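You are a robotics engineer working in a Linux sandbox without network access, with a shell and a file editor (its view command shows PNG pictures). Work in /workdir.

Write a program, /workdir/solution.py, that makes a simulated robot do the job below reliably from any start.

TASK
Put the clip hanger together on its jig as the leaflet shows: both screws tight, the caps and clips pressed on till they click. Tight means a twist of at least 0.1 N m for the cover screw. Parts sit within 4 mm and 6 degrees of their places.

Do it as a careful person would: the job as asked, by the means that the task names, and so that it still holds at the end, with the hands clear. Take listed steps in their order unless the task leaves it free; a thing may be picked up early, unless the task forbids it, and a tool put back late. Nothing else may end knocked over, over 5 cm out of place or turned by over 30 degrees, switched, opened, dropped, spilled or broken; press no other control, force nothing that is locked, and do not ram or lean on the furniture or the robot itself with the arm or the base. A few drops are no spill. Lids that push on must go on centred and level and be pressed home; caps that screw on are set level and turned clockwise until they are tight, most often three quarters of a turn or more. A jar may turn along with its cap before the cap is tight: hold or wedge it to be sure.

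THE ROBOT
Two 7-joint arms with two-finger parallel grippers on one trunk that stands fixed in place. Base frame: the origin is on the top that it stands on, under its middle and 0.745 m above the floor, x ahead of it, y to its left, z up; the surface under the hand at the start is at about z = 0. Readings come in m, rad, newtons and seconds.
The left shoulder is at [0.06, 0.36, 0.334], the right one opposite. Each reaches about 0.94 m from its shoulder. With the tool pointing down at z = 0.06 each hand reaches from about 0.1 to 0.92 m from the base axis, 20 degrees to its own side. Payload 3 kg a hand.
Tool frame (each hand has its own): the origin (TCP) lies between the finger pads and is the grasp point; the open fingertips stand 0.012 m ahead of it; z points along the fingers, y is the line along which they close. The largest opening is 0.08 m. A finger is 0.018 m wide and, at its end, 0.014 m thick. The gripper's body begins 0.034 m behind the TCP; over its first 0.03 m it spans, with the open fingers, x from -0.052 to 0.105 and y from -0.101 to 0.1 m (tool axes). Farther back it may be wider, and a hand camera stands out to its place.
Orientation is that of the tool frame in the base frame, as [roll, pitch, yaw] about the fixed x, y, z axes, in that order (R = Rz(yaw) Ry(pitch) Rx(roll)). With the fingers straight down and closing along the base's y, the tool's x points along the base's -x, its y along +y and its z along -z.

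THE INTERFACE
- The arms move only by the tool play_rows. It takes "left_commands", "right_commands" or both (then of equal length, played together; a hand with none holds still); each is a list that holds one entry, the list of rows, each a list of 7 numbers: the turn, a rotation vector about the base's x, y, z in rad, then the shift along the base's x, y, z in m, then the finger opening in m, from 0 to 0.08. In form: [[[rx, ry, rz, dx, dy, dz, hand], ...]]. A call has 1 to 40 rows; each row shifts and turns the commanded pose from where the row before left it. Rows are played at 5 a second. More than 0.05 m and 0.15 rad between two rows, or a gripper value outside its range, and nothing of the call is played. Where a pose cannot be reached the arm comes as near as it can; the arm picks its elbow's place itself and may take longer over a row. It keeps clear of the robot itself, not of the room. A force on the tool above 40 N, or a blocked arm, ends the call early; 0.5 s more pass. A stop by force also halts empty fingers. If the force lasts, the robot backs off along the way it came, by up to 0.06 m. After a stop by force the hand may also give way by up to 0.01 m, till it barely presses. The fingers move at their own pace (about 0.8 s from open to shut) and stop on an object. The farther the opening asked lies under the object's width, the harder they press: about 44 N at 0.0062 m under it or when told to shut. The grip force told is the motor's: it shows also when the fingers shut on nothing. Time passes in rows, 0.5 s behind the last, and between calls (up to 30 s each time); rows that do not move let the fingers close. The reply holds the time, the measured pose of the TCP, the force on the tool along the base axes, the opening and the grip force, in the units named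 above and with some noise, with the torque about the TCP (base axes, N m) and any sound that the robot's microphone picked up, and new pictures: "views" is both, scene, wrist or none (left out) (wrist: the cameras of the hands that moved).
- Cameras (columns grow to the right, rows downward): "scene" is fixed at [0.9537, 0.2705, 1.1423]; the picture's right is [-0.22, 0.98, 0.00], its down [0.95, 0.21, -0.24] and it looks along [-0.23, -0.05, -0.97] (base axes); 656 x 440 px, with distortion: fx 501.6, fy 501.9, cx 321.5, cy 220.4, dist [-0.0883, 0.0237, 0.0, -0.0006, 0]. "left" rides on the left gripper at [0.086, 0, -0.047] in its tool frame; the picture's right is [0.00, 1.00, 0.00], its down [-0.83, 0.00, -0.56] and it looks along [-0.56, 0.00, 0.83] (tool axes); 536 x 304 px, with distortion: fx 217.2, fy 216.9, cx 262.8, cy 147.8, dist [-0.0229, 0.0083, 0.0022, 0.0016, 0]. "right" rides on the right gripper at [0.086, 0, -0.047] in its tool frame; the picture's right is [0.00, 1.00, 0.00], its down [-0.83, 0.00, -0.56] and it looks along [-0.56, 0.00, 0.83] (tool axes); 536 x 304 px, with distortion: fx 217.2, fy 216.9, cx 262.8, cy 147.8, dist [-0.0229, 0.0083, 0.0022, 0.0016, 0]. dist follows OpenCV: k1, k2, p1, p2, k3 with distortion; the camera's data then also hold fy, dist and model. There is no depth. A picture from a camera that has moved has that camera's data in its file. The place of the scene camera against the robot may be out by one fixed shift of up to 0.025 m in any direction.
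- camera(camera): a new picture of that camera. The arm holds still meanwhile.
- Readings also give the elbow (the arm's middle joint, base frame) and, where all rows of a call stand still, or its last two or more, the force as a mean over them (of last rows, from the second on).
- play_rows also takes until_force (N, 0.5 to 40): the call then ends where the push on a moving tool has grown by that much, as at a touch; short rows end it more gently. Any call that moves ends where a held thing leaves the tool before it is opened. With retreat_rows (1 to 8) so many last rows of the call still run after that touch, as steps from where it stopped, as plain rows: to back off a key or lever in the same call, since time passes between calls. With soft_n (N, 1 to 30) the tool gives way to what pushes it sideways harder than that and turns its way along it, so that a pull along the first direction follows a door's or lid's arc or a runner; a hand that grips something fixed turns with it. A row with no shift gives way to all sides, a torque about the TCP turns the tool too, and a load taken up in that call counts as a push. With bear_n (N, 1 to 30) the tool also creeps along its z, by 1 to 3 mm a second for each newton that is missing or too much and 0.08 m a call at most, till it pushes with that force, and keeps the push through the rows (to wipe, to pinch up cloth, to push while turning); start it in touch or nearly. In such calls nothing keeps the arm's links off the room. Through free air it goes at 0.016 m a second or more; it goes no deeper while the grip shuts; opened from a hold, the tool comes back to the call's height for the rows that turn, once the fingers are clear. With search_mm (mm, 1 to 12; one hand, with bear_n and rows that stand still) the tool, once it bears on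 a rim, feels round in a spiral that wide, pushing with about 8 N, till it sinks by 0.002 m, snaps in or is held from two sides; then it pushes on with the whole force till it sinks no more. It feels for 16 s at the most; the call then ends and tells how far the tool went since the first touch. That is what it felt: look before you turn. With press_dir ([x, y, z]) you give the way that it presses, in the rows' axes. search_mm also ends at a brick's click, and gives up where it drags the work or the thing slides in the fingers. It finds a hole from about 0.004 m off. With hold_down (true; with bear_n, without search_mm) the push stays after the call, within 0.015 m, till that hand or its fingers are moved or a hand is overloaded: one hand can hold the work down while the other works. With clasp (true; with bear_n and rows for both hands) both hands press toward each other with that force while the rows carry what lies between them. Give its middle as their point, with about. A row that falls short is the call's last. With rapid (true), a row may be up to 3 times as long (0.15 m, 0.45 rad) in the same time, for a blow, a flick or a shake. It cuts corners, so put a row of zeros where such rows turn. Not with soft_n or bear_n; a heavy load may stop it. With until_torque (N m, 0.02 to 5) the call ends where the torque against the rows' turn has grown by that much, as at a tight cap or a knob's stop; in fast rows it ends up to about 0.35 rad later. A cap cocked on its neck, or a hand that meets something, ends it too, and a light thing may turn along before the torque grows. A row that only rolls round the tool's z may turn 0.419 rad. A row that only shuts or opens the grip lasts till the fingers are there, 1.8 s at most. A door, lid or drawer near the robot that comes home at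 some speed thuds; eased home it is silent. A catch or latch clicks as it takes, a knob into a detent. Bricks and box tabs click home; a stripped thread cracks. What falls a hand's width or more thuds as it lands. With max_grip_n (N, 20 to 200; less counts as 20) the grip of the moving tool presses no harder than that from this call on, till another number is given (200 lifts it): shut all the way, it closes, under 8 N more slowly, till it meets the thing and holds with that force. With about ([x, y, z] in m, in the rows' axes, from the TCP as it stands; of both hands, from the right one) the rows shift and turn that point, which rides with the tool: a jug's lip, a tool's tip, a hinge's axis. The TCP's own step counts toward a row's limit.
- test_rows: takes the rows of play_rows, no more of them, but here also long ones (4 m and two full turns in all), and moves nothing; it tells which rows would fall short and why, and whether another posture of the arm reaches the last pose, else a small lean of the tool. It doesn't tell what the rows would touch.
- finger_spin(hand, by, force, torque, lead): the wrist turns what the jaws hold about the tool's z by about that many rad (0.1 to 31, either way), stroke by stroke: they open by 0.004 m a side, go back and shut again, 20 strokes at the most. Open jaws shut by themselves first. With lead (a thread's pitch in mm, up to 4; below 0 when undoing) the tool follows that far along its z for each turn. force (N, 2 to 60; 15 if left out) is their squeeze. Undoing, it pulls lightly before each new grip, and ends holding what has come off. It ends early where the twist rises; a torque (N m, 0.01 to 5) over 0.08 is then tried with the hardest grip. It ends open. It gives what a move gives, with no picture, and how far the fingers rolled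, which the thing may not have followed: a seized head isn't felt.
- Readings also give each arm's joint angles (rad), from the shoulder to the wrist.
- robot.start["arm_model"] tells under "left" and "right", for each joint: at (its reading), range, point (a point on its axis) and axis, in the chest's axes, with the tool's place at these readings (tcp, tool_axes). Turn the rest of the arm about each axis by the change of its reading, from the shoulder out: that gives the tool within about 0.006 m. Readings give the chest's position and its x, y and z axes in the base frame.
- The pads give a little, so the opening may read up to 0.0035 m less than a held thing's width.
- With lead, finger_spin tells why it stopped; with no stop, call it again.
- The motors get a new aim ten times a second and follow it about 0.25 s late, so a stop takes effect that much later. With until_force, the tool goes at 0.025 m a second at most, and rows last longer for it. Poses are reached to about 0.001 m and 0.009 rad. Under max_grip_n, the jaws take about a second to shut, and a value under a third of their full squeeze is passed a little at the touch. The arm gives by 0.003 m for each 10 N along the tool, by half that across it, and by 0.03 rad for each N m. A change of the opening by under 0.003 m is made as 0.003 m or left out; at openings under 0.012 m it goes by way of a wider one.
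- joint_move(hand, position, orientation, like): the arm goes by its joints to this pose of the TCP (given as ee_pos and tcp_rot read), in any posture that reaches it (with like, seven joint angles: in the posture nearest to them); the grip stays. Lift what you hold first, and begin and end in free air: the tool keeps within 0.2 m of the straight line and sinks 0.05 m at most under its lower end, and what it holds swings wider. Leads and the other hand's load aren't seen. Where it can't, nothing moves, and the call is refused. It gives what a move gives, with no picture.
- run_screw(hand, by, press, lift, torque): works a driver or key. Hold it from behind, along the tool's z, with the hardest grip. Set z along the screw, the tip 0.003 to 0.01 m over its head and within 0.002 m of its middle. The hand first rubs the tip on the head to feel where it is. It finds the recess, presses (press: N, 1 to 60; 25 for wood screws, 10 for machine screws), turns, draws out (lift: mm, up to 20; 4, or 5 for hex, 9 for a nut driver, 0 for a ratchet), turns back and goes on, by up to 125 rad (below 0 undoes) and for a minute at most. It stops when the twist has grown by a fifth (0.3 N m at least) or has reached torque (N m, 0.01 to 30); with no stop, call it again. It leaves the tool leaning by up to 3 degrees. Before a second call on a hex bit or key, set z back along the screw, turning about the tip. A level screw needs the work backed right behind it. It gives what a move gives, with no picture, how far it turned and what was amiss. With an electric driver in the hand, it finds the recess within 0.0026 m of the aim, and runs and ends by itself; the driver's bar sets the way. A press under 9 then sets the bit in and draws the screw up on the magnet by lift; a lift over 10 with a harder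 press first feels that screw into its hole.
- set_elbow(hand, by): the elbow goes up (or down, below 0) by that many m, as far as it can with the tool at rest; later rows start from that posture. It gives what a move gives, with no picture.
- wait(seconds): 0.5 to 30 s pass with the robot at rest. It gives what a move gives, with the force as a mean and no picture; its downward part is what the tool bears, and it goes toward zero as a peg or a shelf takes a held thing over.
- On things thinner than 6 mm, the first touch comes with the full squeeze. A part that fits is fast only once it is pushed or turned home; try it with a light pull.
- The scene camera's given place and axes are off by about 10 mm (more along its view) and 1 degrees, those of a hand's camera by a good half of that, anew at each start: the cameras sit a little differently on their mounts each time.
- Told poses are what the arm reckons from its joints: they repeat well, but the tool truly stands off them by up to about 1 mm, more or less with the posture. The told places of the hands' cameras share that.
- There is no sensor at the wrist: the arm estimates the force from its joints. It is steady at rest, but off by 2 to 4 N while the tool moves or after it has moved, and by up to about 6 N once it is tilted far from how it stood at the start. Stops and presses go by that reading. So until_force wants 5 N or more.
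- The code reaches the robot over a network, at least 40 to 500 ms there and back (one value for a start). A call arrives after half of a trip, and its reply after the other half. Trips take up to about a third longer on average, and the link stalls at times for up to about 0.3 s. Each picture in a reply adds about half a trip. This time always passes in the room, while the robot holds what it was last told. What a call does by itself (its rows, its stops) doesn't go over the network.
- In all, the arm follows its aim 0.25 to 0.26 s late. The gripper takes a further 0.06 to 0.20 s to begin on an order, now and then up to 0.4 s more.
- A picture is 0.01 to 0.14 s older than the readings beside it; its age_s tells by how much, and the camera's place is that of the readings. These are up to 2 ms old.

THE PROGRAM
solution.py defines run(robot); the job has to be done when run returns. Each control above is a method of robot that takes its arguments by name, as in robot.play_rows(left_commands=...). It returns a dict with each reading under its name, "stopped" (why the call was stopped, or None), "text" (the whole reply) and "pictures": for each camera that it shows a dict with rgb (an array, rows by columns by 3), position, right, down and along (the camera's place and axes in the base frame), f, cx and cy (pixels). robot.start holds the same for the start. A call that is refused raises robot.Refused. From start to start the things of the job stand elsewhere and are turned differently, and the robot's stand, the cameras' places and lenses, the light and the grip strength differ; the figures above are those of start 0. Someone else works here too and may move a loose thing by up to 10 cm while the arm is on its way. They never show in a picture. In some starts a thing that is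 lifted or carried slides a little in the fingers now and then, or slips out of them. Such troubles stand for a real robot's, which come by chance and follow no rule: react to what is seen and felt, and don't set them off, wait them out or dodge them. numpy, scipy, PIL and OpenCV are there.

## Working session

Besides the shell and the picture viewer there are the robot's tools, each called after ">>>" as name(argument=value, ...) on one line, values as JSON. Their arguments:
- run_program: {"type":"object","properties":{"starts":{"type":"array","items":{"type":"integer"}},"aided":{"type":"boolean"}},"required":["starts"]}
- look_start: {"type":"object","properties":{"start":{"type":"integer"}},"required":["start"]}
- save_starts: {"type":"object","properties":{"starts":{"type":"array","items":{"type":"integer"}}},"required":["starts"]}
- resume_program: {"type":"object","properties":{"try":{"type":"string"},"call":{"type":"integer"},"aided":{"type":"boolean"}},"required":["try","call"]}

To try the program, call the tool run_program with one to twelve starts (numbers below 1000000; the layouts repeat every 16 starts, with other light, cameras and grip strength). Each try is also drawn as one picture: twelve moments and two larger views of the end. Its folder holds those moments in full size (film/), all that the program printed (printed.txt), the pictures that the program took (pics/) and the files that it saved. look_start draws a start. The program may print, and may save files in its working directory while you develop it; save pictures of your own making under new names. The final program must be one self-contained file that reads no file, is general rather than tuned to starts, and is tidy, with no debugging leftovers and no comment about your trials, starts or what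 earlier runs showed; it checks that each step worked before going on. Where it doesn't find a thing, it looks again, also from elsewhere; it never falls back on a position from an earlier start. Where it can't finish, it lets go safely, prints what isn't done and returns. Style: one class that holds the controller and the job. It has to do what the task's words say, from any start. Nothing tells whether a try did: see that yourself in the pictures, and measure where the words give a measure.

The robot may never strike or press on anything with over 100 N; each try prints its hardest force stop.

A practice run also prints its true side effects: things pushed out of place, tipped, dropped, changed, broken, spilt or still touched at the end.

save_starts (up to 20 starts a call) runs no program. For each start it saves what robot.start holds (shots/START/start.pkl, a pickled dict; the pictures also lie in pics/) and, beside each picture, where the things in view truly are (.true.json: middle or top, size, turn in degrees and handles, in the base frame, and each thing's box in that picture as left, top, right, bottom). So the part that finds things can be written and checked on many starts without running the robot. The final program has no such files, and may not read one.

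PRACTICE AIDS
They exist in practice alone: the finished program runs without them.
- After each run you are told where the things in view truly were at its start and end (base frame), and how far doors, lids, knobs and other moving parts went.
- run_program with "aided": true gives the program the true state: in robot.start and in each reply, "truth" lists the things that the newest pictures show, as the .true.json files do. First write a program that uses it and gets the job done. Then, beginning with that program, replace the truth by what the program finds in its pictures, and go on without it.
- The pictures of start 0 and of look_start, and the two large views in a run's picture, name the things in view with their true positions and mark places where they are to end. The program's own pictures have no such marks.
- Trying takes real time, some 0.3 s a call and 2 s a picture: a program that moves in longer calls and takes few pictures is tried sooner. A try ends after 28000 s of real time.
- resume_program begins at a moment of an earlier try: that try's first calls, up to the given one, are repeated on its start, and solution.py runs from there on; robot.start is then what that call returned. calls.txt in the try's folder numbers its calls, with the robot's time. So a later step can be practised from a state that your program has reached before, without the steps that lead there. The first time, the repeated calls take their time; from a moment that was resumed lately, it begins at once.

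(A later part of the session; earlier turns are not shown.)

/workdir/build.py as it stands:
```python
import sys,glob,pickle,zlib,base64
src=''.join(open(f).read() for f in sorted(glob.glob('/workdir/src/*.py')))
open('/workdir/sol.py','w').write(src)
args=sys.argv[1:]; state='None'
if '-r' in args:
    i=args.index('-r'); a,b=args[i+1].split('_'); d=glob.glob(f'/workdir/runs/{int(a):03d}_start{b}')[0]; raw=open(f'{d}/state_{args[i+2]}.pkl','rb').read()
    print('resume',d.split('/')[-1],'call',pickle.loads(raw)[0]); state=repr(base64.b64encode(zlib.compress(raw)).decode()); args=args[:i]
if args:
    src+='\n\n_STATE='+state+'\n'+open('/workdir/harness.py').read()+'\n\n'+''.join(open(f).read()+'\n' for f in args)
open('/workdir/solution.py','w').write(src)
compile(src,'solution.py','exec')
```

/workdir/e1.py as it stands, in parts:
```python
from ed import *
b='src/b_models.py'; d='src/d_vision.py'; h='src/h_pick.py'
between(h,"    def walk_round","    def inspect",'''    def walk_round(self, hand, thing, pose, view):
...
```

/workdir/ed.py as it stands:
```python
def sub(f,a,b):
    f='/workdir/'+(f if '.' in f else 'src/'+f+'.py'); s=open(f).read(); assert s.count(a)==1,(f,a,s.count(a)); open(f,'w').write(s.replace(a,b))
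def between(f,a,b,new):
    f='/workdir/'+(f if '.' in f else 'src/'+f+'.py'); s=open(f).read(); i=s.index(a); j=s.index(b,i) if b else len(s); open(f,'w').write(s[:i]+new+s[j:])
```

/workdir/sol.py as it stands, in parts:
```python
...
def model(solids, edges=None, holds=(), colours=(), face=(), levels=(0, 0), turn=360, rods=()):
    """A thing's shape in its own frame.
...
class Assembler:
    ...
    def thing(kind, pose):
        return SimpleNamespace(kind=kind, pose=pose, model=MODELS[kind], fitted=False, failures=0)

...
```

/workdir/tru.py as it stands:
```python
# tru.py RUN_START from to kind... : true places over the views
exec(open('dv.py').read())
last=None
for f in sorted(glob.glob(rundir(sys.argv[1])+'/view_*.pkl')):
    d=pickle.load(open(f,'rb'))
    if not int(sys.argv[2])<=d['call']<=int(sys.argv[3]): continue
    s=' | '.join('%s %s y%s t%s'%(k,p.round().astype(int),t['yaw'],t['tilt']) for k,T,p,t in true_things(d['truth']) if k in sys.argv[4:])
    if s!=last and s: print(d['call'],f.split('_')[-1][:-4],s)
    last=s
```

>>> run_program(starts=[352,353,354,355,356,357,358,359,360,361,362,363], aided=true)

```text
start 352: the program ran to its end; ended at 2023 s after 1031 calls; force stops 1, the hardest at 41 N; side effects: none; picture: runs/078_start352/film.png
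truly, at the start (base frame, m): pinned yoke middle [0.85, -0.16, 0.012], turned 89.0 degrees; brass hook middle [0.473, -0.292, 0.005], turned 87.0 degrees; left hanger arm middle [0.822, 0.209, 0.017], turned 59.0 degrees; right hanger arm middle [0.734, 0.422, 0.017], turned 21.0 degrees; yoke cover middle [0.585, -0.165, 0.021], turned 180.0 degrees; cranked trouser bar middle [0.671, 0.536, 0.008], turned 180.0 degrees; cover screw middle [0.725, -0.075, 0.004], turned -48.0 degrees; cover screw middle [0.707, -0.266, 0.012], turned 18.0 degrees; domed cap middle [0.462, -0.112, 0.008], turned -164.0 degrees; trouser clip middle [0.632, 0.637, 0.007], turned 163.0 degrees; domed cap middle [0.505, 0.186, 0.008], turned -133.0 degrees; trouser clip middle [0.475, 0.336, 0.007], turned -39.0 degrees; leaflet middle [0.307, 0.21, 0.133], turned 95.0 degrees; stubby screwdriver middle [0.501, 0.636, 0.052], turned -77.0 degrees; fittings board middle [0.667, -0.205, 0.009], turned 90.0 degrees; screwdriver stand middle [0.5, 0.638, 0.019], turned 106.0 degrees
truly, at the end (base frame, m): pinned yoke middle [0.665, 0.17, 0.024], turned 90.0 degrees; brass hook middle [0.62, 0.17, 0.023], turned 90.0 degrees; left hanger arm middle [0.693, 0.074, 0.033], turned 90.0 degrees; right hanger arm middle [0.694, 0.266, 0.033], turned 90.0 degrees; yoke cover middle [0.665, 0.171, 0.032], turned 90.0 degrees; cranked trouser bar middle [0.737, 0.17, 0.038], turned 90.0 degrees; cover screw middle [0.665, 0.146, 0.031], turned -136.0 degrees; cover screw middle [0.665, 0.194, 0.031], turned 49.0 degrees; domed cap middle [0.725, 0.004, 0.05], turned -132.0 degrees; trouser clip middle [0.763, 0.255, 0.039], turned 89.0 degrees; domed cap middle [0.725, 0.336, 0.05], turned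 -132.0 degrees; trouser clip middle [0.762, 0.085, 0.039], turned 89.0 degrees; stubby screwdriver middle [0.501, 0.636, 0.052], turned -78.0 degrees; screwdriver stand middle [0.5, 0.638, 0.019], turned 106.0 degrees
The clip hanger is put together.
['secure2 1029/2017'] 1031 calls 2424s real

start 353: the program ran to its end; ended at 1856 s after 855 calls; force stops 0; side effects: none; picture: runs/078_start353/film.png
truly, at the start (base frame, m): pinned yoke middle [0.848, -0.22, 0.012], turned 90.0 degrees; brass hook middle [0.602, -0.273, 0.011], turned -152.0 degrees; left hanger arm middle [0.672, -0.077, 0.017], turned 157.0 degrees; right hanger arm middle [0.71, 0.419, 0.017], turned 24.0 degrees; yoke cover middle [0.576, -0.158, 0.021], turned -177.0 degrees; cranked trouser bar middle [0.655, 0.533, 0.008], turned 179.0 degrees; cover screw middle [0.803, -0.189, 0.012], turned -21.0 degrees; cover screw middle [0.774, -0.292, 0.004], turned -16.0 degrees; domed cap middle [0.493, 0.114, 0.008], turned -21.0 degrees; trouser clip middle [0.783, 0.666, 0.007], turned -168.0 degrees; domed cap middle [0.707, 0.608, 0.008], turned -143.0 degrees; trouser clip middle [0.484, 0.391, 0.007], turned -167.0 degrees; fittings board middle [0.661, -0.194, 0.009], turned 93.0 degrees; stubby screwdriver middle [0.549, 0.625, 0.052], turned -105.0 degrees; leaflet middle [0.291, 0.108, 0.133], turned 89.0 degrees; screwdriver stand middle [0.549, 0.627, 0.019], turned 78.0 degrees
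truly, at the end (base frame, m): pinned yoke middle [0.665, 0.17, 0.024], turned 90.0 degrees; brass hook middle [0.62, 0.17, 0.023], turned 90.0 degrees; left hanger arm middle [0.694, 0.073, 0.033], turned 90.0 degrees; right hanger arm middle [0.693, 0.266, 0.033], turned 90.0 degrees; yoke cover middle [0.665, 0.169, 0.032], turned 90.0 degrees; cranked trouser bar middle [0.737, 0.169, 0.038], turned 90.0 degrees; cover screw middle [0.665, 0.194, 0.031], turned 53.0 degrees; domed cap middle [0.724, 0.336, 0.05], turned -21.0 degrees; trouser clip middle [0.842, 0.19, 0.007], turned 117.0 degrees; domed cap middle [0.726, 0.004, 0.05], turned -176.0 degrees; trouser clip middle [0.762, 0.254, 0.039], turned 88.0 degrees; fittings board middle [0.661, -0.194, 0.009], turned 93.0 degrees
n w
    r=f(self,*x,**k); L(name,*(S(y) for y in x),'->',S(r),show(self,r,*x) if show else ''); return r
  File "solution.py", line 1471, in find_again
    for turn, work in [(0, True), (70, True)] + [(-70, False)] * (thing.model.size < 100):
                                                ~~~~~~~~~~~~~~~^~~~~~~~~~~~~~~~~~~~~~~~~~
TypeError: can't multiply sequence by non-int of type 'numpy.bool'

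['clip1 833/1815'] 855 calls 2220s real

start 354: the program ran to its end; ended at 1922 s after 878 calls; force stops 1, the hardest at 40 N; side effects: none; picture: runs/078_start354/film.png
truly, at the start (base frame, m): pinned yoke middle [0.74, -0.165, 0.02], turned 180.0 degrees; brass hook middle [0.784, -0.252, 0.017], turned 97.0 degrees; left hanger arm middle [0.736, -0.052, 0.017], turned -18.0 degrees; right hanger arm middle [0.711, 0.421, 0.017], turned -7.0 degrees; yoke cover middle [0.585, -0.165, 0.021], turned 180.0 degrees; cranked trouser bar middle [0.602, 0.532, 0.008], turned 177.0 degrees; cover screw middle [0.44, -0.131, 0.004], turned -8.0 degrees; cover screw middle [0.821, -0.154, 0.004], turned 8.0 degrees; domed cap middle [0.516, -0.006, 0.008], turned -47.0 degrees; trouser clip middle [0.761, 0.612, 0.007], turned 175.0 degrees; domed cap middle [0.702, 0.601, 0.008], turned -30.0 degrees; trouser clip middle [0.697, 0.68, 0.007], turned 177.0 degrees; stubby screwdriver middle [0.563, 0.639, 0.052], turned -93.0 degrees; fittings board middle [0.667, -0.205, 0.009], turned 90.0 degrees; screwdriver stand middle [0.563, 0.641, 0.019], turned 91.0 degrees; leaflet middle [0.326, 0.165, 0.133], turned 94.0 degrees
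truly, at the end (base frame, m): pinned yoke middle [0.665, 0.17, 0.024], turned -90.0 degrees; brass hook middle [0.62, 0.171, 0.023], turned 90.0 degrees; left hanger arm middle [0.693, 0.073, 0.033], turned 90.0 degrees; right hanger arm middle [0.694, 0.266, 0.033], turned 90.0 degrees; yoke cover middle [0.665, 0.17, 0.032], turned 90.0 degrees; cranked trouser bar middle [0.738, 0.169, 0.038], turned 90.0 degrees; cover screw middle [0.665, 0.194, 0.031], turned -41.0 degrees; domed cap middle [0.726, 0.336, 0.05], turned 162.0 degrees; trouser clip middle [0.822, 0.294, 0.007], turned 147.0 degrees; domed cap middle [0.725, 0.004, 0.05], turned -93.0 degrees; trouser clip middle [0.697, 0.68, 0.007], turned 177.0 degrees; leaflet middle [0.326, 0.165, 0.133], turned 94.0 degrees
n w
    r=f(self,*x,**k); L(name,*(S(y) for y in x),'->',S(r),show(self,r,*x) if show else ''); return r
  File "solution.py", line 1471, in find_again
    for turn, work in [(0, True), (70, True)] + [(-70, False)] * (thing.model.size < 100):
                                                ~~~~~~~~~~~~~~~^~~~~~~~~~~~~~~~~~~~~~~~~~
TypeError: can't multiply sequence by non-int of type 'numpy.bool'

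['secure1 848/1866'] 878 calls 2259s real

start 355: the program ran to its end; ended at 2743 s after 1302 calls; force stops 2, the hardest at 44 N; side effects: none; picture: runs/078_start355/film.png
truly, at the start (base frame, m): pinned yoke middle [0.712, -0.198, 0.02], turned 167.0 degrees; brass hook middle [0.576, -0.331, 0.009], turned 143.0 degrees; left hanger arm middle [0.676, -0.074, 0.017], turned 157.0 degrees; right hanger arm middle [0.83, 0.252, 0.017], turned -73.0 degrees; yoke cover middle [0.561, -0.164, 0.021], turned 167.0 degrees; cranked trouser bar middle [0.8, 0.561, 0.008], turned 95.0 degrees; cover screw middle [0.827, -0.008, 0.004], turned -30.0 degrees; cover screw middle [0.771, -0.353, 0.004], turned 156.0 degrees; domed cap middle [0.828, -0.087, 0.008], turned -28.0 degrees; trouser clip middle [0.565, 0.453, 0.007], turned -178.0 degrees; domed cap middle [0.524, 0.508, 0.008], turned -52.0 degrees; trouser clip middle [0.59, 0.6, 0.007], turned 4.0 degrees; leaflet middle [0.368, 0.149, 0.133], turned 106.0 degrees; fittings board middle [0.633, -0.221, 0.009], turned 77.0 degrees; stubby screwdriver middle [0.417, 0.589, 0.052], turned -104.0 degrees; screwdriver stand middle [0.418, 0.591, 0.019], turned 79.0 degrees
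truly, at the end (base frame, m): pinned yoke middle [0.788, 0.204, 0.02], turned 132.0 degrees; brass hook middle [0.757, 0.173, 0.024], turned 134.0 degrees; left hanger arm middle [0.874, 0.151, 0.016], turned 132.0 degrees; right hanger arm middle [0.746, 0.294, 0.036], turned 132.0 degrees; yoke cover middle [0.789, 0.203, 0.029], turned 132.0 degrees; cranked trouser bar middle [0.842, 0.252, 0.026], turned 132.0 degrees; cover screw middle [0.773, 0.221, 0.03], turned 74.0 degrees; domed cap middle [0.946, 0.12, 0.023], turned 9.0 degrees; trouser clip middle [0.801, 0.242, 0.007], turned 20.0 degrees; domed cap middle [0.724, 0.367, 0.057], turned -15.0 degrees; trouser clip middle [0.802, 0.285, 0.01], turned -134.0 degrees; leaflet middle [0.368, 0.149, 0.133], turned 106.0 degrees
n w
    r=f(self,*x,**k); L(name,*(S(y) for y in x),'->',S(r),show(self,r,*x) if show else ''); return r
  File "solution.py", line 1471, in find_again
    for turn, work in [(0, True), (70, True)] + [(-70, False)] * (thing.model.size < 100):
                                                ~~~~~~~~~~~~~~~^~~~~~~~~~~~~~~~~~~~~~~~~~
TypeError: can't multiply sequence by non-int of type 'numpy.bool'

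['secure1 832/1808'] 1302 calls 3739s real

start 356: the program ran to its end; ended at 2170 s after 970 calls; force stops 0; side effects: none; picture: runs/078_start356/film.png
truly, at the start (base frame, m): pinned yoke middle [0.788, -0.081, 0.012], turned 18.0 degrees; brass hook middle [0.603, -0.342, 0.005], turned -151.0 degrees; left hanger arm middle [0.824, 0.09, 0.017], turned -94.0 degrees; right hanger arm middle [0.723, 0.435, 0.017], turned 14.0 degrees; yoke cover middle [0.585, -0.165, 0.021], turned 180.0 degrees; cranked trouser bar middle [0.65, 0.519, 0.008], turned 180.0 degrees; cover screw middle [0.582, -0.06, 0.004], turned -54.0 degrees; cover screw middle [0.684, -0.16, 0.012], turned -58.0 degrees; domed cap middle [0.687, -0.065, 0.008], turned -89.0 degrees; trouser clip middle [0.359, 0.377, 0.007], turned -28.0 degrees; domed cap middle [0.596, 0.418, 0.008], turned 148.0 degrees; trouser clip middle [0.719, 0.703, 0.007], turned 59.0 degrees; stubby screwdriver middle [0.667, 0.6, 0.052], turned -65.0 degrees; fittings board middle [0.667, -0.205, 0.009], turned 90.0 degrees; screwdriver stand middle [0.667, 0.603, 0.019], turned 119.0 degrees; leaflet middle [0.308, 0.056, 0.133], turned 88.0 degrees
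truly, at the end (base frame, m): pinned yoke middle [0.665, 0.17, 0.024], turned -90.0 degrees; brass hook middle [0.62, 0.17, 0.023], turned 90.0 degrees; left hanger arm middle [0.694, 0.074, 0.033], turned 90.0 degrees; right hanger arm middle [0.694, 0.266, 0.033], turned 90.0 degrees; yoke cover middle [0.665, 0.17, 0.032], turned -90.0 degrees; cranked trouser bar middle [0.738, 0.17, 0.038], turned 90.0 degrees; cover screw middle [0.665, 0.194, 0.031], turned -9.0 degrees; domed cap middle [0.726, 0.004, 0.05], turned -88.0 degrees; trouser clip middle [0.359, 0.377, 0.007], turned -28.0 degrees; domed cap middle [0.726, 0.335, 0.05], turned 148.0 degrees; trouser clip middle [0.835, 0.312, 0.007], turned 142.0 degrees; stubby screwdriver middle [0.668, 0.6, 0.052], turned -65.0 degrees; screwdriver stand middle [0.667, 0.603, 0.019], turned 119.0 degrees
n w
    r=f(self,*x,**k); L(name,*(S(y) for y in x),'->',S(r),show(self,r,*x) if show else ''); return r
  File "solution.py", line 1471, in find_again
    for turn, work in [(0, True), (70, True)] + [(-70, False)] * (thing.model.size < 100):
                                                ~~~~~~~~~~~~~~~^~~~~~~~~~~~~~~~~~~~~~~~~~
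TypeError: can't multiply sequence by non-int of type 'numpy.bool'

['secure1 952/2131'] 970 calls 2412s real

start 357: the program ran to its end; ended at 1826 s after 881 calls; force stops 0; side effects: none; picture: runs/078_start357/film.png
truly, at the start (base frame, m): pinned yoke middle [0.703, -0.14, 0.02], turned -178.0 degrees; brass hook middle [0.744, -0.346, 0.005], turned 142.0 degrees; left hanger arm middle [0.797, 0.039, 0.017], turned 70.0 degrees; right hanger arm middle [0.735, 0.406, 0.017], turned 14.0 degrees; yoke cover middle [0.548, -0.145, 0.021], turned -178.0 degrees; cranked trouser bar middle [0.65, 0.52, 0.008], turned 180.0 degrees; cover screw middle [0.835, -0.176, 0.004], turned -62.0 degrees; cover screw middle [0.744, -0.258, 0.004], turned -106.0 degrees; domed cap middle [0.414, -0.038, 0.008], turned -111.0 degrees; trouser clip middle [0.748, 0.63, 0.007], turned -72.0 degrees; domed cap middle [0.467, 0.296, 0.008], turned -38.0 degrees; trouser clip middle [0.59, 0.629, 0.007], turned -63.0 degrees; leaflet middle [0.31, 0.223, 0.133], turned 90.0 degrees; fittings board middle [0.632, -0.183, 0.009], turned 92.0 degrees; stubby screwdriver middle [0.451, 0.591, 0.052], turned -85.0 degrees; screwdriver stand middle [0.452, 0.593, 0.019], turned 98.0 degrees
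truly, at the end (base frame, m): pinned yoke middle [0.665, 0.17, 0.024], turned -90.0 degrees; brass hook middle [0.62, 0.17, 0.023], turned 89.0 degrees; left hanger arm middle [0.694, 0.073, 0.033], turned 90.0 degrees; right hanger arm middle [0.694, 0.266, 0.033], turned 90.0 degrees; yoke cover middle [0.666, 0.169, 0.032], turned 90.0 degrees; cranked trouser bar middle [0.738, 0.169, 0.038], turned 90.0 degrees; cover screw middle [0.665, 0.194, 0.031], turned 47.0 degrees; cover screw middle [0.665, 0.146, 0.032], turned 25.0 degrees; domed cap middle [0.726, 0.004, 0.05], turned -170.0 degrees; trouser clip middle [0.748, 0.63, 0.007], turned -72.0 degrees; domed cap middle [0.725, 0.336, 0.05], turned -68.0 degrees; trouser clip middle [0.796, 0.348, 0.007], turned -172.0 degrees; leaflet middle [0.31, 0.223, 0.133], turned 90.0 degrees
n w
    r=f(self,*x,**k); L(name,*(S(y) for y in x),'->',S(r),show(self,r,*x) if show else ''); return r
  File "solution.py", line 1471, in find_again
    for turn, work in [(0, True), (70, True)] + [(-70, False)] * (thing.model.size < 100):
                                                ~~~~~~~~~~~~~~~^~~~~~~~~~~~~~~~~~~~~~~~~~
TypeError: can't multiply sequence by non-int of type 'numpy.bool'

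['secure1 837/1755'] 881 calls 2068s real

start 358: the program ran to its end; ended at 2042 s after 869 calls; force stops 0; side effects: hg clip1 on the floor; picture: runs/078_start358/film.png
truly, at the start (base frame, m): pinned yoke middle [0.67, -0.174, 0.02], turned 177.0 degrees; brass hook middle [0.415, -0.261, 0.01], turned 121.0 degrees; left hanger arm middle [0.73, -0.077, 0.017], turned 177.0 degrees; right hanger arm middle [0.697, 0.425, 0.017], turned 18.0 degrees; yoke cover middle [0.516, -0.165, 0.021], turned 177.0 degrees; cranked trouser bar middle [0.559, 0.531, 0.008], turned -179.0 degrees; cover screw middle [0.672, -0.365, 0.004], turned -49.0 degrees; cover screw middle [0.747, -0.219, 0.008], turned 15.0 degrees; domed cap middle [0.519, 0.094, 0.008], turned -150.0 degrees; trouser clip middle [0.698, 0.673, 0.007], turned -139.0 degrees; domed cap middle [0.555, 0.403, 0.008], turned 79.0 degrees; trouser clip middle [0.706, 0.592, 0.007], turned 80.0 degrees; leaflet middle [0.389, 0.185, 0.133], turned 90.0 degrees; fittings board middle [0.596, -0.21, 0.009], turned 87.0 degrees; stubby screwdriver middle [0.498, 0.632, 0.052], turned -96.0 degrees; screwdriver stand middle [0.498, 0.634, 0.019], turned 88.0 degrees
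truly, at the end (base frame, m): pinned yoke middle [0.665, 0.17, 0.024], turned 90.0 degrees; brass hook middle [0.62, 0.171, 0.023], turned 89.0 degrees; left hanger arm middle [0.693, 0.073, 0.033], turned 90.0 degrees; right hanger arm middle [0.694, 0.266, 0.033], turned 90.0 degrees; yoke cover middle [0.665, 0.17, 0.032], turned -91.0 degrees; cranked trouser bar middle [0.737, 0.169, 0.038], turned 90.0 degrees; cover screw middle [0.665, 0.194, 0.031], turned 40.0 degrees; cover screw middle [0.665, 0.146, 0.031], turned -140.0 degrees; domed cap middle [0.724, 0.003, 0.05], turned 150.0 degrees; trouser clip middle [0.763, 0.254, 0.039], turned 90.0 degrees; domed cap middle [0.726, 0.335, 0.05], turned 21.0 degrees; trouser clip middle [1.079, 0.626, -0.738], turned 117.0 degrees; leaflet middle [0.389, 0.185, 0.133], turned 90.0 degrees; stubby screwdriver middle [0.498, 0.632, 0.052], turned -96.0 degrees; fittings board middle [0.596, -0.21, 0.009], turned 86.0 degrees
n w
    r=f(self,*x,**k); L(name,*(S(y) for y in x),'->',S(r),show(self,r,*x) if show else ''); return r
  File "solution.py", line 1471, in find_again
    for turn, work in [(0, True), (70, True)] + [(-70, False)] * (thing.model.size < 100):
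                                                ~~~~~~~~~~~~~~~^~~~~~~~~~~~~~~~~~~~~~~~~~
TypeError: can't multiply sequence by non-int of type 'numpy.bool'

['clip1 863/2029'] 869 calls 2363s real

start 359: the program ran to its end; ended at 2211 s after 1013 calls; force stops 0; side effects: none; picture: runs/078_start359/film.png
truly, at the start (base frame, m): pinned yoke middle [0.707, -0.36, 0.012], turned -149.0 degrees; brass hook middle [0.438, -0.097, 0.005], turned -159.0 degrees; left hanger arm middle [0.676, -0.073, 0.017], turned 158.0 degrees; right hanger arm middle [0.72, 0.417, 0.017], turned 27.0 degrees; yoke cover middle [0.574, -0.145, 0.021], turned 177.0 degrees; cranked trouser bar middle [0.655, 0.53, 0.008], turned -179.0 degrees; cover screw middle [0.839, -0.152, 0.004], turned 103.0 degrees; cover screw middle [0.843, 0.003, 0.004], turned -34.0 degrees; domed cap middle [0.526, 0.014, 0.008], turned 72.0 degrees; trouser clip middle [0.731, 0.628, 0.007], turned 31.0 degrees; domed cap middle [0.826, 0.202, 0.008], turned -17.0 degrees; trouser clip middle [0.567, 0.424, 0.007], turned -46.0 degrees; stubby screwdriver middle [0.618, 0.616, 0.052], turned -129.0 degrees; screwdriver stand middle [0.62, 0.618, 0.019], turned 54.0 degrees; leaflet middle [0.307, 0.201, 0.133], turned 92.0 degrees; fittings board middle [0.654, -0.189, 0.009], turned 87.0 degrees
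truly, at the end (base frame, m): pinned yoke middle [0.665, 0.17, 0.024], turned -90.0 degrees; brass hook middle [0.62, 0.17, 0.023], turned 90.0 degrees; left hanger arm middle [0.694, 0.073, 0.033], turned 90.0 degrees; right hanger arm middle [0.694, 0.266, 0.033], turned 90.0 degrees; yoke cover middle [0.665, 0.17, 0.033], turned -90.0 degrees; cranked trouser bar middle [0.738, 0.17, 0.038], turned 90.0 degrees; cover screw middle [0.665, 0.194, 0.032], turned 42.0 degrees; cover screw middle [0.665, 0.146, 0.031], turned -124.0 degrees; domed cap middle [0.725, 0.336, 0.05], turned 72.0 degrees; trouser clip middle [0.763, 0.256, 0.039], turned 92.0 degrees; domed cap middle [0.726, 0.004, 0.05], turned -49.0 degrees; trouser clip middle [0.763, 0.085, 0.039], turned 90.0 degrees; stubby screwdriver middle [0.618, 0.616, 0.052], turned -130.0 degrees; screwdriver stand middle [0.62, 0.618, 0.019], turned 54.0 degrees
The clip hanger is put together.
['secure2 1011/2203'] 1013 calls 2658s real

start 360: the program ran to its end; ended at 1499 s after 649 calls; force stops 0; side effects: none; picture: runs/078_start360/film.png
truly, at the start (base frame, m): pinned yoke middle [0.797, -0.156, 0.02], turned -101.0 degrees; brass hook middle [0.482, -0.006, 0.005], turned -177.0 degrees; left hanger arm middle [0.802, 0.041, 0.017], turned 62.0 degrees; right hanger arm middle [0.701, 0.416, 0.017], turned 27.0 degrees; yoke cover middle [0.585, -0.165, 0.021], turned -180.0 degrees; cranked trouser bar middle [0.65, 0.52, 0.008], turned 180.0 degrees; cover screw middle [0.734, -0.303, 0.004], turned 90.0 degrees; cover screw middle [0.555, -0.077, 0.004], turned 15.0 degrees; domed cap middle [0.627, -0.328, 0.008], turned 13.0 degrees; trouser clip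 middle [0.683, 0.6, 0.007], turned 132.0 degrees; domed cap middle [0.437, 0.387, 0.008], turned -28.0 degrees; trouser clip middle [0.559, 0.69, 0.007], turned 47.0 degrees; leaflet middle [0.298, 0.218, 0.133], turned 87.0 degrees; fittings board middle [0.668, -0.205, 0.009], turned 90.0 degrees; stubby screwdriver middle [0.478, 0.603, 0.052], turned -91.0 degrees; screwdriver stand middle [0.479, 0.605, 0.019], turned 92.0 degrees
truly, at the end (base frame, m): pinned yoke middle [0.665, 0.17, 0.024], turned -90.0 degrees; brass hook middle [0.621, 0.171, 0.023], turned 90.0 degrees; left hanger arm middle [0.694, 0.074, 0.033], turned 90.0 degrees; right hanger arm middle [0.694, 0.267, 0.033], turned 90.0 degrees; yoke cover middle [0.665, 0.171, 0.033], turned 89.0 degrees; cranked trouser bar middle [0.65, 0.52, 0.008], turned 180.0 degrees; cover screw middle [0.665, 0.146, 0.037], turned 148.0 degrees; domed cap middle [0.627, -0.328, 0.008], turned 13.0 degrees; trouser clip middle [0.683, 0.6, 0.007], turned 132.0 degrees; domed cap middle [0.437, 0.387, 0.008], turned -28.0 degrees; trouser clip middle [0.559, 0.69, 0.007], turned 47.0 degrees; stubby screwdriver middle [0.478, 0.603, 0.052], turned -91.0 degrees; screwdriver stand middle [0.479, 0.605, 0.019], turned 92.0 degrees
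n w
    r=f(self,*x,**k); L(name,*(S(y) for y in x),'->',S(r),show(self,r,*x) if show else ''); return r
  File "solution.py", line 1471, in find_again
    for turn, work in [(0, True), (70, True)] + [(-70, False)] * (thing.model.size < 100):
                                                ~~~~~~~~~~~~~~~^~~~~~~~~~~~~~~~~~~~~~~~~~
TypeError: can't multiply sequence by non-int of type 'numpy.bool'

['screw1 431/1007'] 649 calls 1598s real

start 361: the program ran to its end; ended at 1768 s after 772 calls; force stops 1, the hardest at 41 N; side effects: none; picture: runs/078_start361/film.png
truly, at the start (base frame, m): pinned yoke middle [0.461, -0.384, 0.02], turned 164.0 degrees; brass hook middle [0.294, -0.452, 0.01], turned -35.0 degrees; left hanger arm middle [0.437, -0.232, 0.017], turned 153.0 degrees; right hanger arm middle [0.475, 0.269, 0.017], turned 11.0 degrees; yoke cover middle [0.312, -0.34, 0.021], turned 164.0 degrees; cranked trouser bar middle [0.413, 0.386, 0.008], turned 179.0 degrees; cover screw middle [0.567, -0.337, 0.004], turned -158.0 degrees; domed cap middle [0.54, 0.103, 0.008], turned 58.0 degrees; trouser clip middle [0.47, 0.557, 0.007], turned 165.0 degrees; domed cap middle [0.279, 0.542, 0.008], turned 73.0 degrees; trouser clip middle [0.167, 0.211, 0.007], turned -133.0 degrees; fittings board middle [0.38, -0.401, 0.009], turned 74.0 degrees
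truly, at the end (base frame, m): pinned yoke middle [0.415, 0.02, 0.024], turned 90.0 degrees; brass hook middle [0.37, 0.02, 0.023], turned 90.0 degrees; left hanger arm middle [0.444, -0.076, 0.033], turned 90.0 degrees; right hanger arm middle [0.443, 0.116, 0.033], turned 90.0 degrees; yoke cover middle [0.415, 0.02, 0.033], turned -90.0 degrees; cranked trouser bar middle [0.488, 0.02, 0.038], turned 90.0 degrees; cover screw middle [0.415, -0.004, 0.032], turned -26.0 degrees; cover screw middle [0.415, 0.044, 0.032], turned -127.0 degrees; domed cap middle [0.474, 0.186, 0.05], turned 29.0 degrees; trouser clip middle [0.513, 0.109, 0.042], turned 91.0 degrees; domed cap middle [0.476, -0.146, 0.05], turned -19.0 degrees; trouser clip middle [0.167, 0.211, 0.007], turned -133.0 degrees; fittings board middle [0.38, -0.401, 0.009], turned 74.0 degrees; leaflet middle [0.194, -0.058, 0.133], turned 90.0 degrees
n w
    r=f(self,*x,**k); L(name,*(S(y) for y in x),'->',S(r),show(self,r,*x) if show else ''); return r
  File "solution.py", line 1471, in find_again
    for turn, work in [(0, True), (70, True)] + [(-70, False)] * (thing.model.size < 100):
                                                ~~~~~~~~~~~~~~~^~~~~~~~~~~~~~~~~~~~~~~~~~
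TypeError: can't multiply sequence by non-int of type 'numpy.bool'

['secure1 746/1724'] 772 calls 2011s real

start 362: the program ran to its end; ended at 1033 s after 463 calls; force stops 0; side effects: none; picture: runs/078_start362/film.png
truly, at the start (base frame, m): pinned yoke middle [0.658, -0.16, 0.02], turned 176.0 degrees; brass hook middle [0.524, -0.316, 0.005], turned 103.0 degrees; left hanger arm middle [0.808, 0.026, 0.017], turned 69.0 degrees; right hanger arm middle [0.683, 0.427, 0.017], turned 178.0 degrees; yoke cover middle [0.503, -0.149, 0.021], turned 176.0 degrees; cranked trouser bar middle [0.645, 0.518, 0.008], turned -179.0 degrees; cover screw middle [0.797, -0.215, 0.004], turned 6.0 degrees; domed cap middle [0.496, 0.202, 0.008], turned 111.0 degrees; trouser clip middle [0.777, 0.592, 0.007], turned -82.0 degrees; domed cap middle [0.562, 0.415, 0.008], turned 52.0 degrees; trouser clip middle [0.495, 0.299, 0.007], turned -174.0 degrees; fittings board middle [0.583, -0.194, 0.009], turned 86.0 degrees; leaflet middle [0.304, 0.168, 0.133], turned 90.0 degrees; stubby screwdriver middle [0.524, 0.632, 0.052], turned -62.0 degrees; screwdriver stand middle [0.524, 0.634, 0.019], turned 121.0 degrees
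truly, at the end (base frame, m): pinned yoke middle [0.665, 0.17, 0.024], turned 90.0 degrees; brass hook middle [0.62, 0.17, 0.023], turned 90.0 degrees; left hanger arm middle [0.693, 0.074, 0.033], turned 90.0 degrees; right hanger arm middle [0.694, 0.266, 0.033], turned 89.0 degrees; yoke cover middle [0.665, 0.17, 0.033], turned -90.0 degrees; cranked trouser bar middle [0.645, 0.518, 0.008], turned -179.0 degrees; cover screw middle [0.659, 0.017, 0.016], turned 106.0 degrees; domed cap middle [0.496, 0.202, 0.008], turned 111.0 degrees; trouser clip middle [0.777, 0.592, 0.007], turned -82.0 degrees; domed cap middle [0.562, 0.415, 0.008], turned 52.0 degrees; trouser clip middle [0.495, 0.299, 0.007], turned -174.0 degrees; fittings board middle [0.583, -0.194, 0.009], turned 86.0 degrees; leaflet middle [0.304, 0.168, 0.133], turned 90.0 degrees
n w
    r=f(self,*x,**k); L(name,*(S(y) for y in x),'->',S(r),show(self,r,*x) if show else ''); return r
  File "solution.py", line 1471, in find_again
    for turn, work in [(0, True), (70, True)] + [(-70, False)] * (thing.model.size < 100):
                                                ~~~~~~~~~~~~~~~^~~~~~~~~~~~~~~~~~~~~~~~~~
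TypeError: can't multiply sequence by non-int of type 'numpy.bool'

['screw1 411/924'] 463 calls 1281s real

start 363: the program ran to its end; ended at 1896 s after 915 calls; force stops 0; side effects: none; picture: runs/078_start363/film.png
truly, at the start (base frame, m): pinned yoke middle [0.76, -0.114, 0.019], turned 10.0 degrees; brass hook middle [0.734, -0.345, 0.005], turned 129.0 degrees; left hanger arm middle [0.848, 0.026, 0.017], turned -117.0 degrees; right hanger arm middle [0.744, 0.401, 0.017], turned 15.0 degrees; yoke cover middle [0.612, -0.15, 0.021], turned -179.0 degrees; cranked trouser bar middle [0.65, 0.544, 0.008], turned 179.0 degrees; cover screw middle [0.466, -0.245, 0.004], turned 80.0 degrees; cover screw middle [0.449, -0.086, 0.004], turned 36.0 degrees; domed cap middle [0.465, -0.046, 0.008], turned 2.0 degrees; trouser clip middle [0.816, 0.269, 0.007], turned 14.0 degrees; domed cap middle [0.468, 0.265, 0.008], turned -175.0 degrees; trouser clip middle [0.794, 0.6, 0.007], turned 83.0 degrees; leaflet middle [0.302, 0.179, 0.133], turned 95.0 degrees; fittings board middle [0.695, -0.189, 0.009], turned 91.0 degrees; stubby screwdriver middle [0.639, 0.639, 0.052], turned -97.0 degrees
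truly, at the end (base frame, m): pinned yoke middle [0.665, 0.17, 0.024], turned 90.0 degrees; brass hook middle [0.62, 0.169, 0.023], turned 91.0 degrees; left hanger arm middle [0.693, 0.073, 0.033], turned 90.0 degrees; right hanger arm middle [0.693, 0.266, 0.033], turned 90.0 degrees; yoke cover middle [0.665, 0.169, 0.033], turned 90.0 degrees; cranked trouser bar middle [0.737, 0.169, 0.038], turned 90.0 degrees; cover screw middle [0.665, 0.145, 0.032], turned 158.0 degrees; domed cap middle [0.725, 0.004, 0.05], turned -56.0 degrees; trouser clip middle [0.824, 0.089, 0.007], turned 110.0 degrees; domed cap middle [0.724, 0.336, 0.05], turned 5.0 degrees; trouser clip middle [0.762, 0.254, 0.039], turned 90.0 degrees; fittings board middle [0.695, -0.189, 0.009], turned 91.0 degrees
n w
    r=f(self,*x,**k); L(name,*(S(y) for y in x),'->',S(r),show(self,r,*x) if show else ''); return r
  File "solution.py", line 1471, in find_again
    for turn, work in [(0, True), (70, True)] + [(-70, False)] * (thing.model.size < 100):
                                                ~~~~~~~~~~~~~~~^~~~~~~~~~~~~~~~~~~~~~~~~~
TypeError: can't multiply sequence by non-int of type 'numpy.bool'

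['clip1 878/1837'] 915 calls 2189s real
```

```bash
cd /workdir && python3 - <<'E'
from ed import *
sub('src/h_pick.py',"in [(0, True), (70, True)] + [(-70, False)] * (thing.model.size < 100):","in (0, True), (70, True), (-70, thing.model.size > 100):")
E
python3 build.py; awk '/STEP clip1/{f=1} f' runs/078_start355/log.txt | grep -E "^(STEP|DROP|pick|take|put_down|insert|check|snap_on|survey|Runtime|inspect|walk|find_again)|limit|left the" | cut -c1-215 | head -50
```

```text
STEP clip1
inspect left clip(567.0 440.7 0.0 y-177.7 t0.0) -> [v108] 
pick left clip(566.8 440.7 0.5 y-177.7 t0.9) {spot=(0.0 -10.0 5.0 y0.0 t0.0) pose=(0.0 -10.0 17.0 y0.0 t0.0) rest=(0.0 0.0 0.0 y0.0 t0.0) opening=75.50 cost=0.57} [v108] -> True 
take clip [(753.5 252.8 32.0 y89.9 t0.0)] -> [left (753.5 252.8 32.0 y89.9 t0.0)] 
DROP clip (728.7 287.9 101.4 y42.6 t28.0)
inspect left clip(591.2 609.8 0.0 y3.6 t0.0) -> [v110] 
pick left clip(591.2 609.9 0.0 y3.6 t0.0) {spot=(0.0 -10.0 5.0 y0.0 t0.0) pose=(0.0 -10.0 17.0 y0.0 t0.0) rest=(0.0 0.0 0.0 y0.0 t0.0) opening=75.50 cost=0.57} [v110] -> True 
take clip [(753.5 252.8 32.0 y89.9 t0.0)] -> [left (753.5 252.8 32.0 y89.9 t0.0)] 
insert left (753.5 252.8 32.0 y89.9 t0.0) 10 -> True 
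check left clip(751.6 252.6 32.0 y87.2 t0.0) (753.5 252.8 32.0 y89.9 t0.0) -> True clip[-0.3  1.8 -0.   0.   0.  -2.6]
snap_on left clip(751.6 252.6 32.0 y87.2 t0.0) (753.5 252.8 32.0 y89.9 t0.0) -> False 
inspect left clip(772.3 250.3 32.5 y-89.7 t9.6) -> [v115] 
pick left clip(772.1 249.8 31.9 y-89.3 t9.1) {spot=(0.0 -10.0 5.0 y0.0 t0.0) pose=(0.0 -10.0 17.0 y0.0 t0.0) rest=(0.0 0.0 0.0 y0.0 t0.0) opening=75.50 cost=0.57} [v115] -> True 
take clip [(752.4 254.2 32.0 y90.2 t0.0)] -> [left (752.4 254.2 32.0 y90.2 t0.0)] 
insert left (752.4 254.2 32.0 y90.2 t0.0) 10 -> False 
put_down left (606.0 288.7 12.0 y89.9 t0.0) -> None 
inspect left clip(628.1 288.4 12.0 y-91.0 t0.0) -> [v123] 
pick left clip(628.2 288.3 12.0 y-90.9 t0.0) {spot=(0.0 -10.0 5.0 y0.0 t0.0) pose=(0.0 -10.0 17.0 y0.0 t0.0) rest=(0.0 0.0 0.0 y0.0 t0.0) opening=75.50 cost=0.57} [v123] -> True 
take clip [(752.4 254.2 32.0 y90.2 t0.0)] -> [left (752.4 254.2 32.0 y90.2 t0.0)] 
insert left (752.4 254.2 32.0 y90.2 t0.0) 10 -> False 
put_down left (606.0 308.7 12.0 y89.9 t0.0) -> None 
inspect left clip(604.7 305.4 12.0 y87.6 t0.0) -> [v131] 
pick left clip(604.7 305.4 12.0 y87.8 t0.0) {spot=(0.0 -10.0 5.0 y180.0 t0.0) pose=(0.0 -10.0 17.0 y180.0 t0.0) rest=(0.0 0.0 0.0 y0.0 t0.0) opening=75.50 cost=0.57} [v131] -> True 
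take clip [(752.4 254.2 32.0 y90.2 t0.0)] -> [left (752.4 254.2 32.0 y90.2 t0.0)] 
insert left (752.4 254.2 32.0 y90.2 t0.0) 10 -> False 
put_down left (607.3 293.7 12.0 y59.9 t0.0) -> None 
inspect left clip(606.9 293.6 12.0 y60.9 t0.0) -> [v139] 
pick left clip(607.0 293.5 12.3 y60.9 t0.7) {spot=(0.0 -10.0 5.0 y180.0 t0.0) pose=(0.0 -10.0 17.0 y180.0 t0.0) rest=(0.0 0.0 0.0 y0.0 t0.0) opening=75.50 cost=0.57} [v139] -> True 
take clip [(752.4 254.2 32.0 y90.2 t0.0)] -> [left (752.4 254.2 32.0 y90.2 t0.0)] 
insert left (752.4 254.2 32.0 y90.2 t0.0) 10 -> True 
check left clip(754.1 255.2 32.0 y92.0 t0.0) (752.4 254.2 32.0 y90.2 t0.0) -> False clip[ 1.  -1.7 -0.  -0.   0.   1.9]
snap_on left clip(754.1 255.2 32.0 y92.0 t0.0) (752.4 254.2 32.0 y90.2 t0.0) -> False 
inspect left clip(791.5 223.4 15.8 y110.4 t178.8) -> [v146] 
   #1172 2449s travel l   (787.3 239.4 78.0 y-160.2 t1.0) w63.7 F [ 0. -1.  3.] q0.2/463 row 6 (left hand): the force on the tool passed its limit at 40 N (the readings are from after the stop) 
   #1173 2450s pick l   (796.4 235.1 75.1 y-174.1 t3.3) w63.7 F [-0.  1. -1.] q0.2/453 row 3 (left hand): the force on the tool passed its limit at 44 N (the readings are from after the stop) 
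pick left clip(791.5 223.4 15.8 y110.4 t178.8) {spot=(0.0 -15.9 9.5 y0.0 t180.0) pose=(-0.0 -15.9 -2.5 y0.0 t180.0) rest=(-0.0 10.0 14.0 y0.0 t180.0) opening=63.80 cost=9.57} [v146] -> False 
inspect left clip(816.8 275.3 0.0 y-139.9 t7.2) -> [v147] 
pick left clip(814.1 273.5 2.2 y-139.0 t8.9) {spot=(0.0 -10.0 4.0 y90.0 t0.0) pose=(0.0 -10.0 18.0 y90.0 t0.0) rest=(0.0 0.0 0.0 y0.0 t0.0) opening=38.00 cost=1.97} [v147] -> False 
inspect left clip(812.6 274.5 3.2 y-136.6 t9.6) -> [v149] 
pick left clip(812.7 274.8 2.8 y-136.6 t9.6) {spot=(0.0 -10.0 4.0 y90.0 t0.0) pose=(0.0 -10.0 16.0 y90.0 t0.0) rest=(0.0 0.0 0.0 y0.0 t0.0) opening=38.00 cost=1.57} [v149] -> False 
inspect left clip(795.4 285.5 -0.1 y45.1 t5.1) -> [v151] 
pick left clip(795.4 285.5 -0.1 y45.1 t5.1) {spot=(0.0 -10.0 4.0 y-90.0 t0.0) pose=(0.0 -10.0 16.0 y-90.0 t0.0) rest=(0.0 0.0 0.0 y0.0 t0.0) opening=38.00 cost=1.57} [v151] -> False 
survey [clip(795.4 285.5 -0.1 y45.1 t5.1)] -> None 
inspect left clip(811.2 274.6 3.3 y-135.8 t5.2) -> [v165] 
pick left clip(811.8 275.0 2.6 y-135.0 t10.0) {spot=(0.0 -10.0 4.0 y90.0 t0.0) pose=(0.0 -10.0 16.0 y90.0 t0.0) rest=(0.0 0.0 0.0 y0.0 t0.0) opening=38.00 cost=1.57} [v165] -> False 
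inspect left clip(810.2 274.7 4.1 y-134.1 t5.6) -> [v167] 
pick left clip(809.9 274.2 4.6 y-134.5 t6.1) {spot=(0.0 -10.0 4.0 y115.0 t0.0) pose=(0.0 -10.0 16.0 y115.0 t0.0) rest=(0.0 0.0 0.0 y0.0 t0.0) opening=54.25 cost=6.24} [v167] -> False 
inspect left clip(810.2 275.1 3.7 y-133.6 t5.0) -> [v169] 
pick left clip(810.0 274.9 4.1 y-133.1 t4.7) {spot=(0.0 -10.0 4.0 y-65.0 t0.0) pose=(0.0 -10.0 16.0 y-65.0 t0.0) rest=(0.0 0.0 0.0 y0.0 t0.0) opening=54.25 cost=6.24} [v169] -> False 
inspect left clip(810.0 274.9 4.1 y-133.1 t4.7) -> [] 
```

```bash
cd /workdir && python3 tru.py 78_355 830 1300 clip yoke | cut -c1-150 | head -30
```

```text
834 inspect yoke [665 170  24] y90.0 t0 | clip [565 453   7] y-178.0 t0 | clip [590 600   7] y4.0 t0
857 inspect yoke [665 170  24] y90.0 t0 | clip [705 246  34] y-91.0 t151 | clip [590 600   7] y4.0 t0
870 aimat yoke [665 170  24] y90.0 t0 | clip [705 246  34] y-91.0 t151 | clip [764 252  75] y90.0 t0
872 aimat yoke [665 170  24] y90.0 t0 | clip [705 246  34] y-91.0 t151 | clip [763 251  56] y90.0 t0
907 review yoke [665 170  24] y90.0 t0 | clip [701 235  34] y-84.0 t151 | clip [763 253  40] y91.0 t10
940 inspect yoke [665 170  24] y90.0 t0 | clip [702 235  34] y-85.0 t152 | clip [764 253  40] y91.0 t10
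954 aimat yoke [704 140  27] y113.0 t4 | clip [734 211  19] y-25.0 t180 | clip [762 255  72] y-91.0 t4
956 aimat yoke [704 140  28] y113.0 t6 | clip [734 211  19] y-25.0 t180 | clip [761 256  54] y-90.0 t5
966 aimat yoke [709 147  26] y110.0 t2 | clip [735 211  19] y-26.0 t180 | clip [763 256  72] y-90.0 t4
968 aimat yoke [710 147  27] y111.0 t4 | clip [735 211  19] y-26.0 t180 | clip [761 257  54] y-89.0 t4
978 aimat yoke [710 151  26] y110.0 t3 | clip [735 211  19] y-26.0 t180 | clip [762 256  72] y-91.0 t4
980 aimat yoke [710 151  27] y111.0 t4 | clip [735 211  19] y-26.0 t180 | clip [762 258  54] y-90.0 t4
999 inspect yoke [713 152  29] y111.0 t10 | clip [735 211  19] y-26.0 t180 | clip [616 291  19] y-91.0 t0
1013 aimat yoke [754 157  26] y125.0 t8 | clip [759 223  19] y1.0 t180 | clip [763 254  75] y90.0 t9
1015 aimat yoke [754 157  26] y125.0 t8 | clip [759 223  19] y1.0 t180 | clip [761 256  56] y91.0 t9
1025 aimat yoke [765 168  24] y124.0 t8 | clip [783 229   7] y-6.0 t180 | clip [763 254  76] y90.0 t7
1027 aimat yoke [765 168  24] y124.0 t8 | clip [783 229   7] y-6.0 t180 | clip [763 252  56] y90.0 t7
1037 aimat yoke [766 170  24] y124.0 t8 | clip [783 229   7] y-6.0 t180 | clip [762 253  76] y90.0 t7
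1039 aimat yoke [766 170  24] y124.0 t8 | clip [783 229   7] y-6.0 t180 | clip [764 252  57] y89.0 t7
1058 inspect yoke [766 178  24] y126.0 t8 | clip [783 229   7] y-6.0 t180 | clip [615 307  19] y88.0 t0
1065 aimat yoke [766 178  24] y126.0 t8 | clip [783 229   7] y-6.0 t180 | clip [761 256  73] y90.0 t0
1067 aimat yoke [766 178  24] y126.0 t8 | clip [783 229   7] y-6.0 t180 | clip [761 255  55] y90.0 t0
1075 aimat yoke [769 186  24] y130.0 t8 | clip [783 230   7] y-5.0 t180 | clip [762 257  75] y90.0 t1
1077 aimat yoke [769 186  24] y130.0 t8 | clip [783 230   7] y-5.0 t180 | clip [761 257  56] y90.0 t1
1087 aimat yoke [771 190  24] y131.0 t8 | clip [786 232   7] y-2.0 t180 | clip [762 256  75] y90.0 t1
1089 aimat yoke [771 190  24] y131.0 t8 | clip [786 232   7] y-2.0 t180 | clip [762 256  55] y90.0 t1
1108 inspect yoke [772 195  23] y133.0 t8 | clip [789 234   7] y2.0 t180 | clip [616 290  19] y61.0 t0
1121 aimat yoke [772 195  23] y133.0 t8 | clip [789 234   7] y2.0 t180 | clip [762 255  74] y90.0 t1
1123 aimat yoke [772 195  23] y133.0 t8 | clip [789 234   7] y2.0 t180 | clip [762 255  55] y90.0 t1
1133 aimat yoke [774 191  23] y134.0 t8 | clip [789 234   7] y2.0 t180 | clip [762 256  74] y91.0 t2
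```

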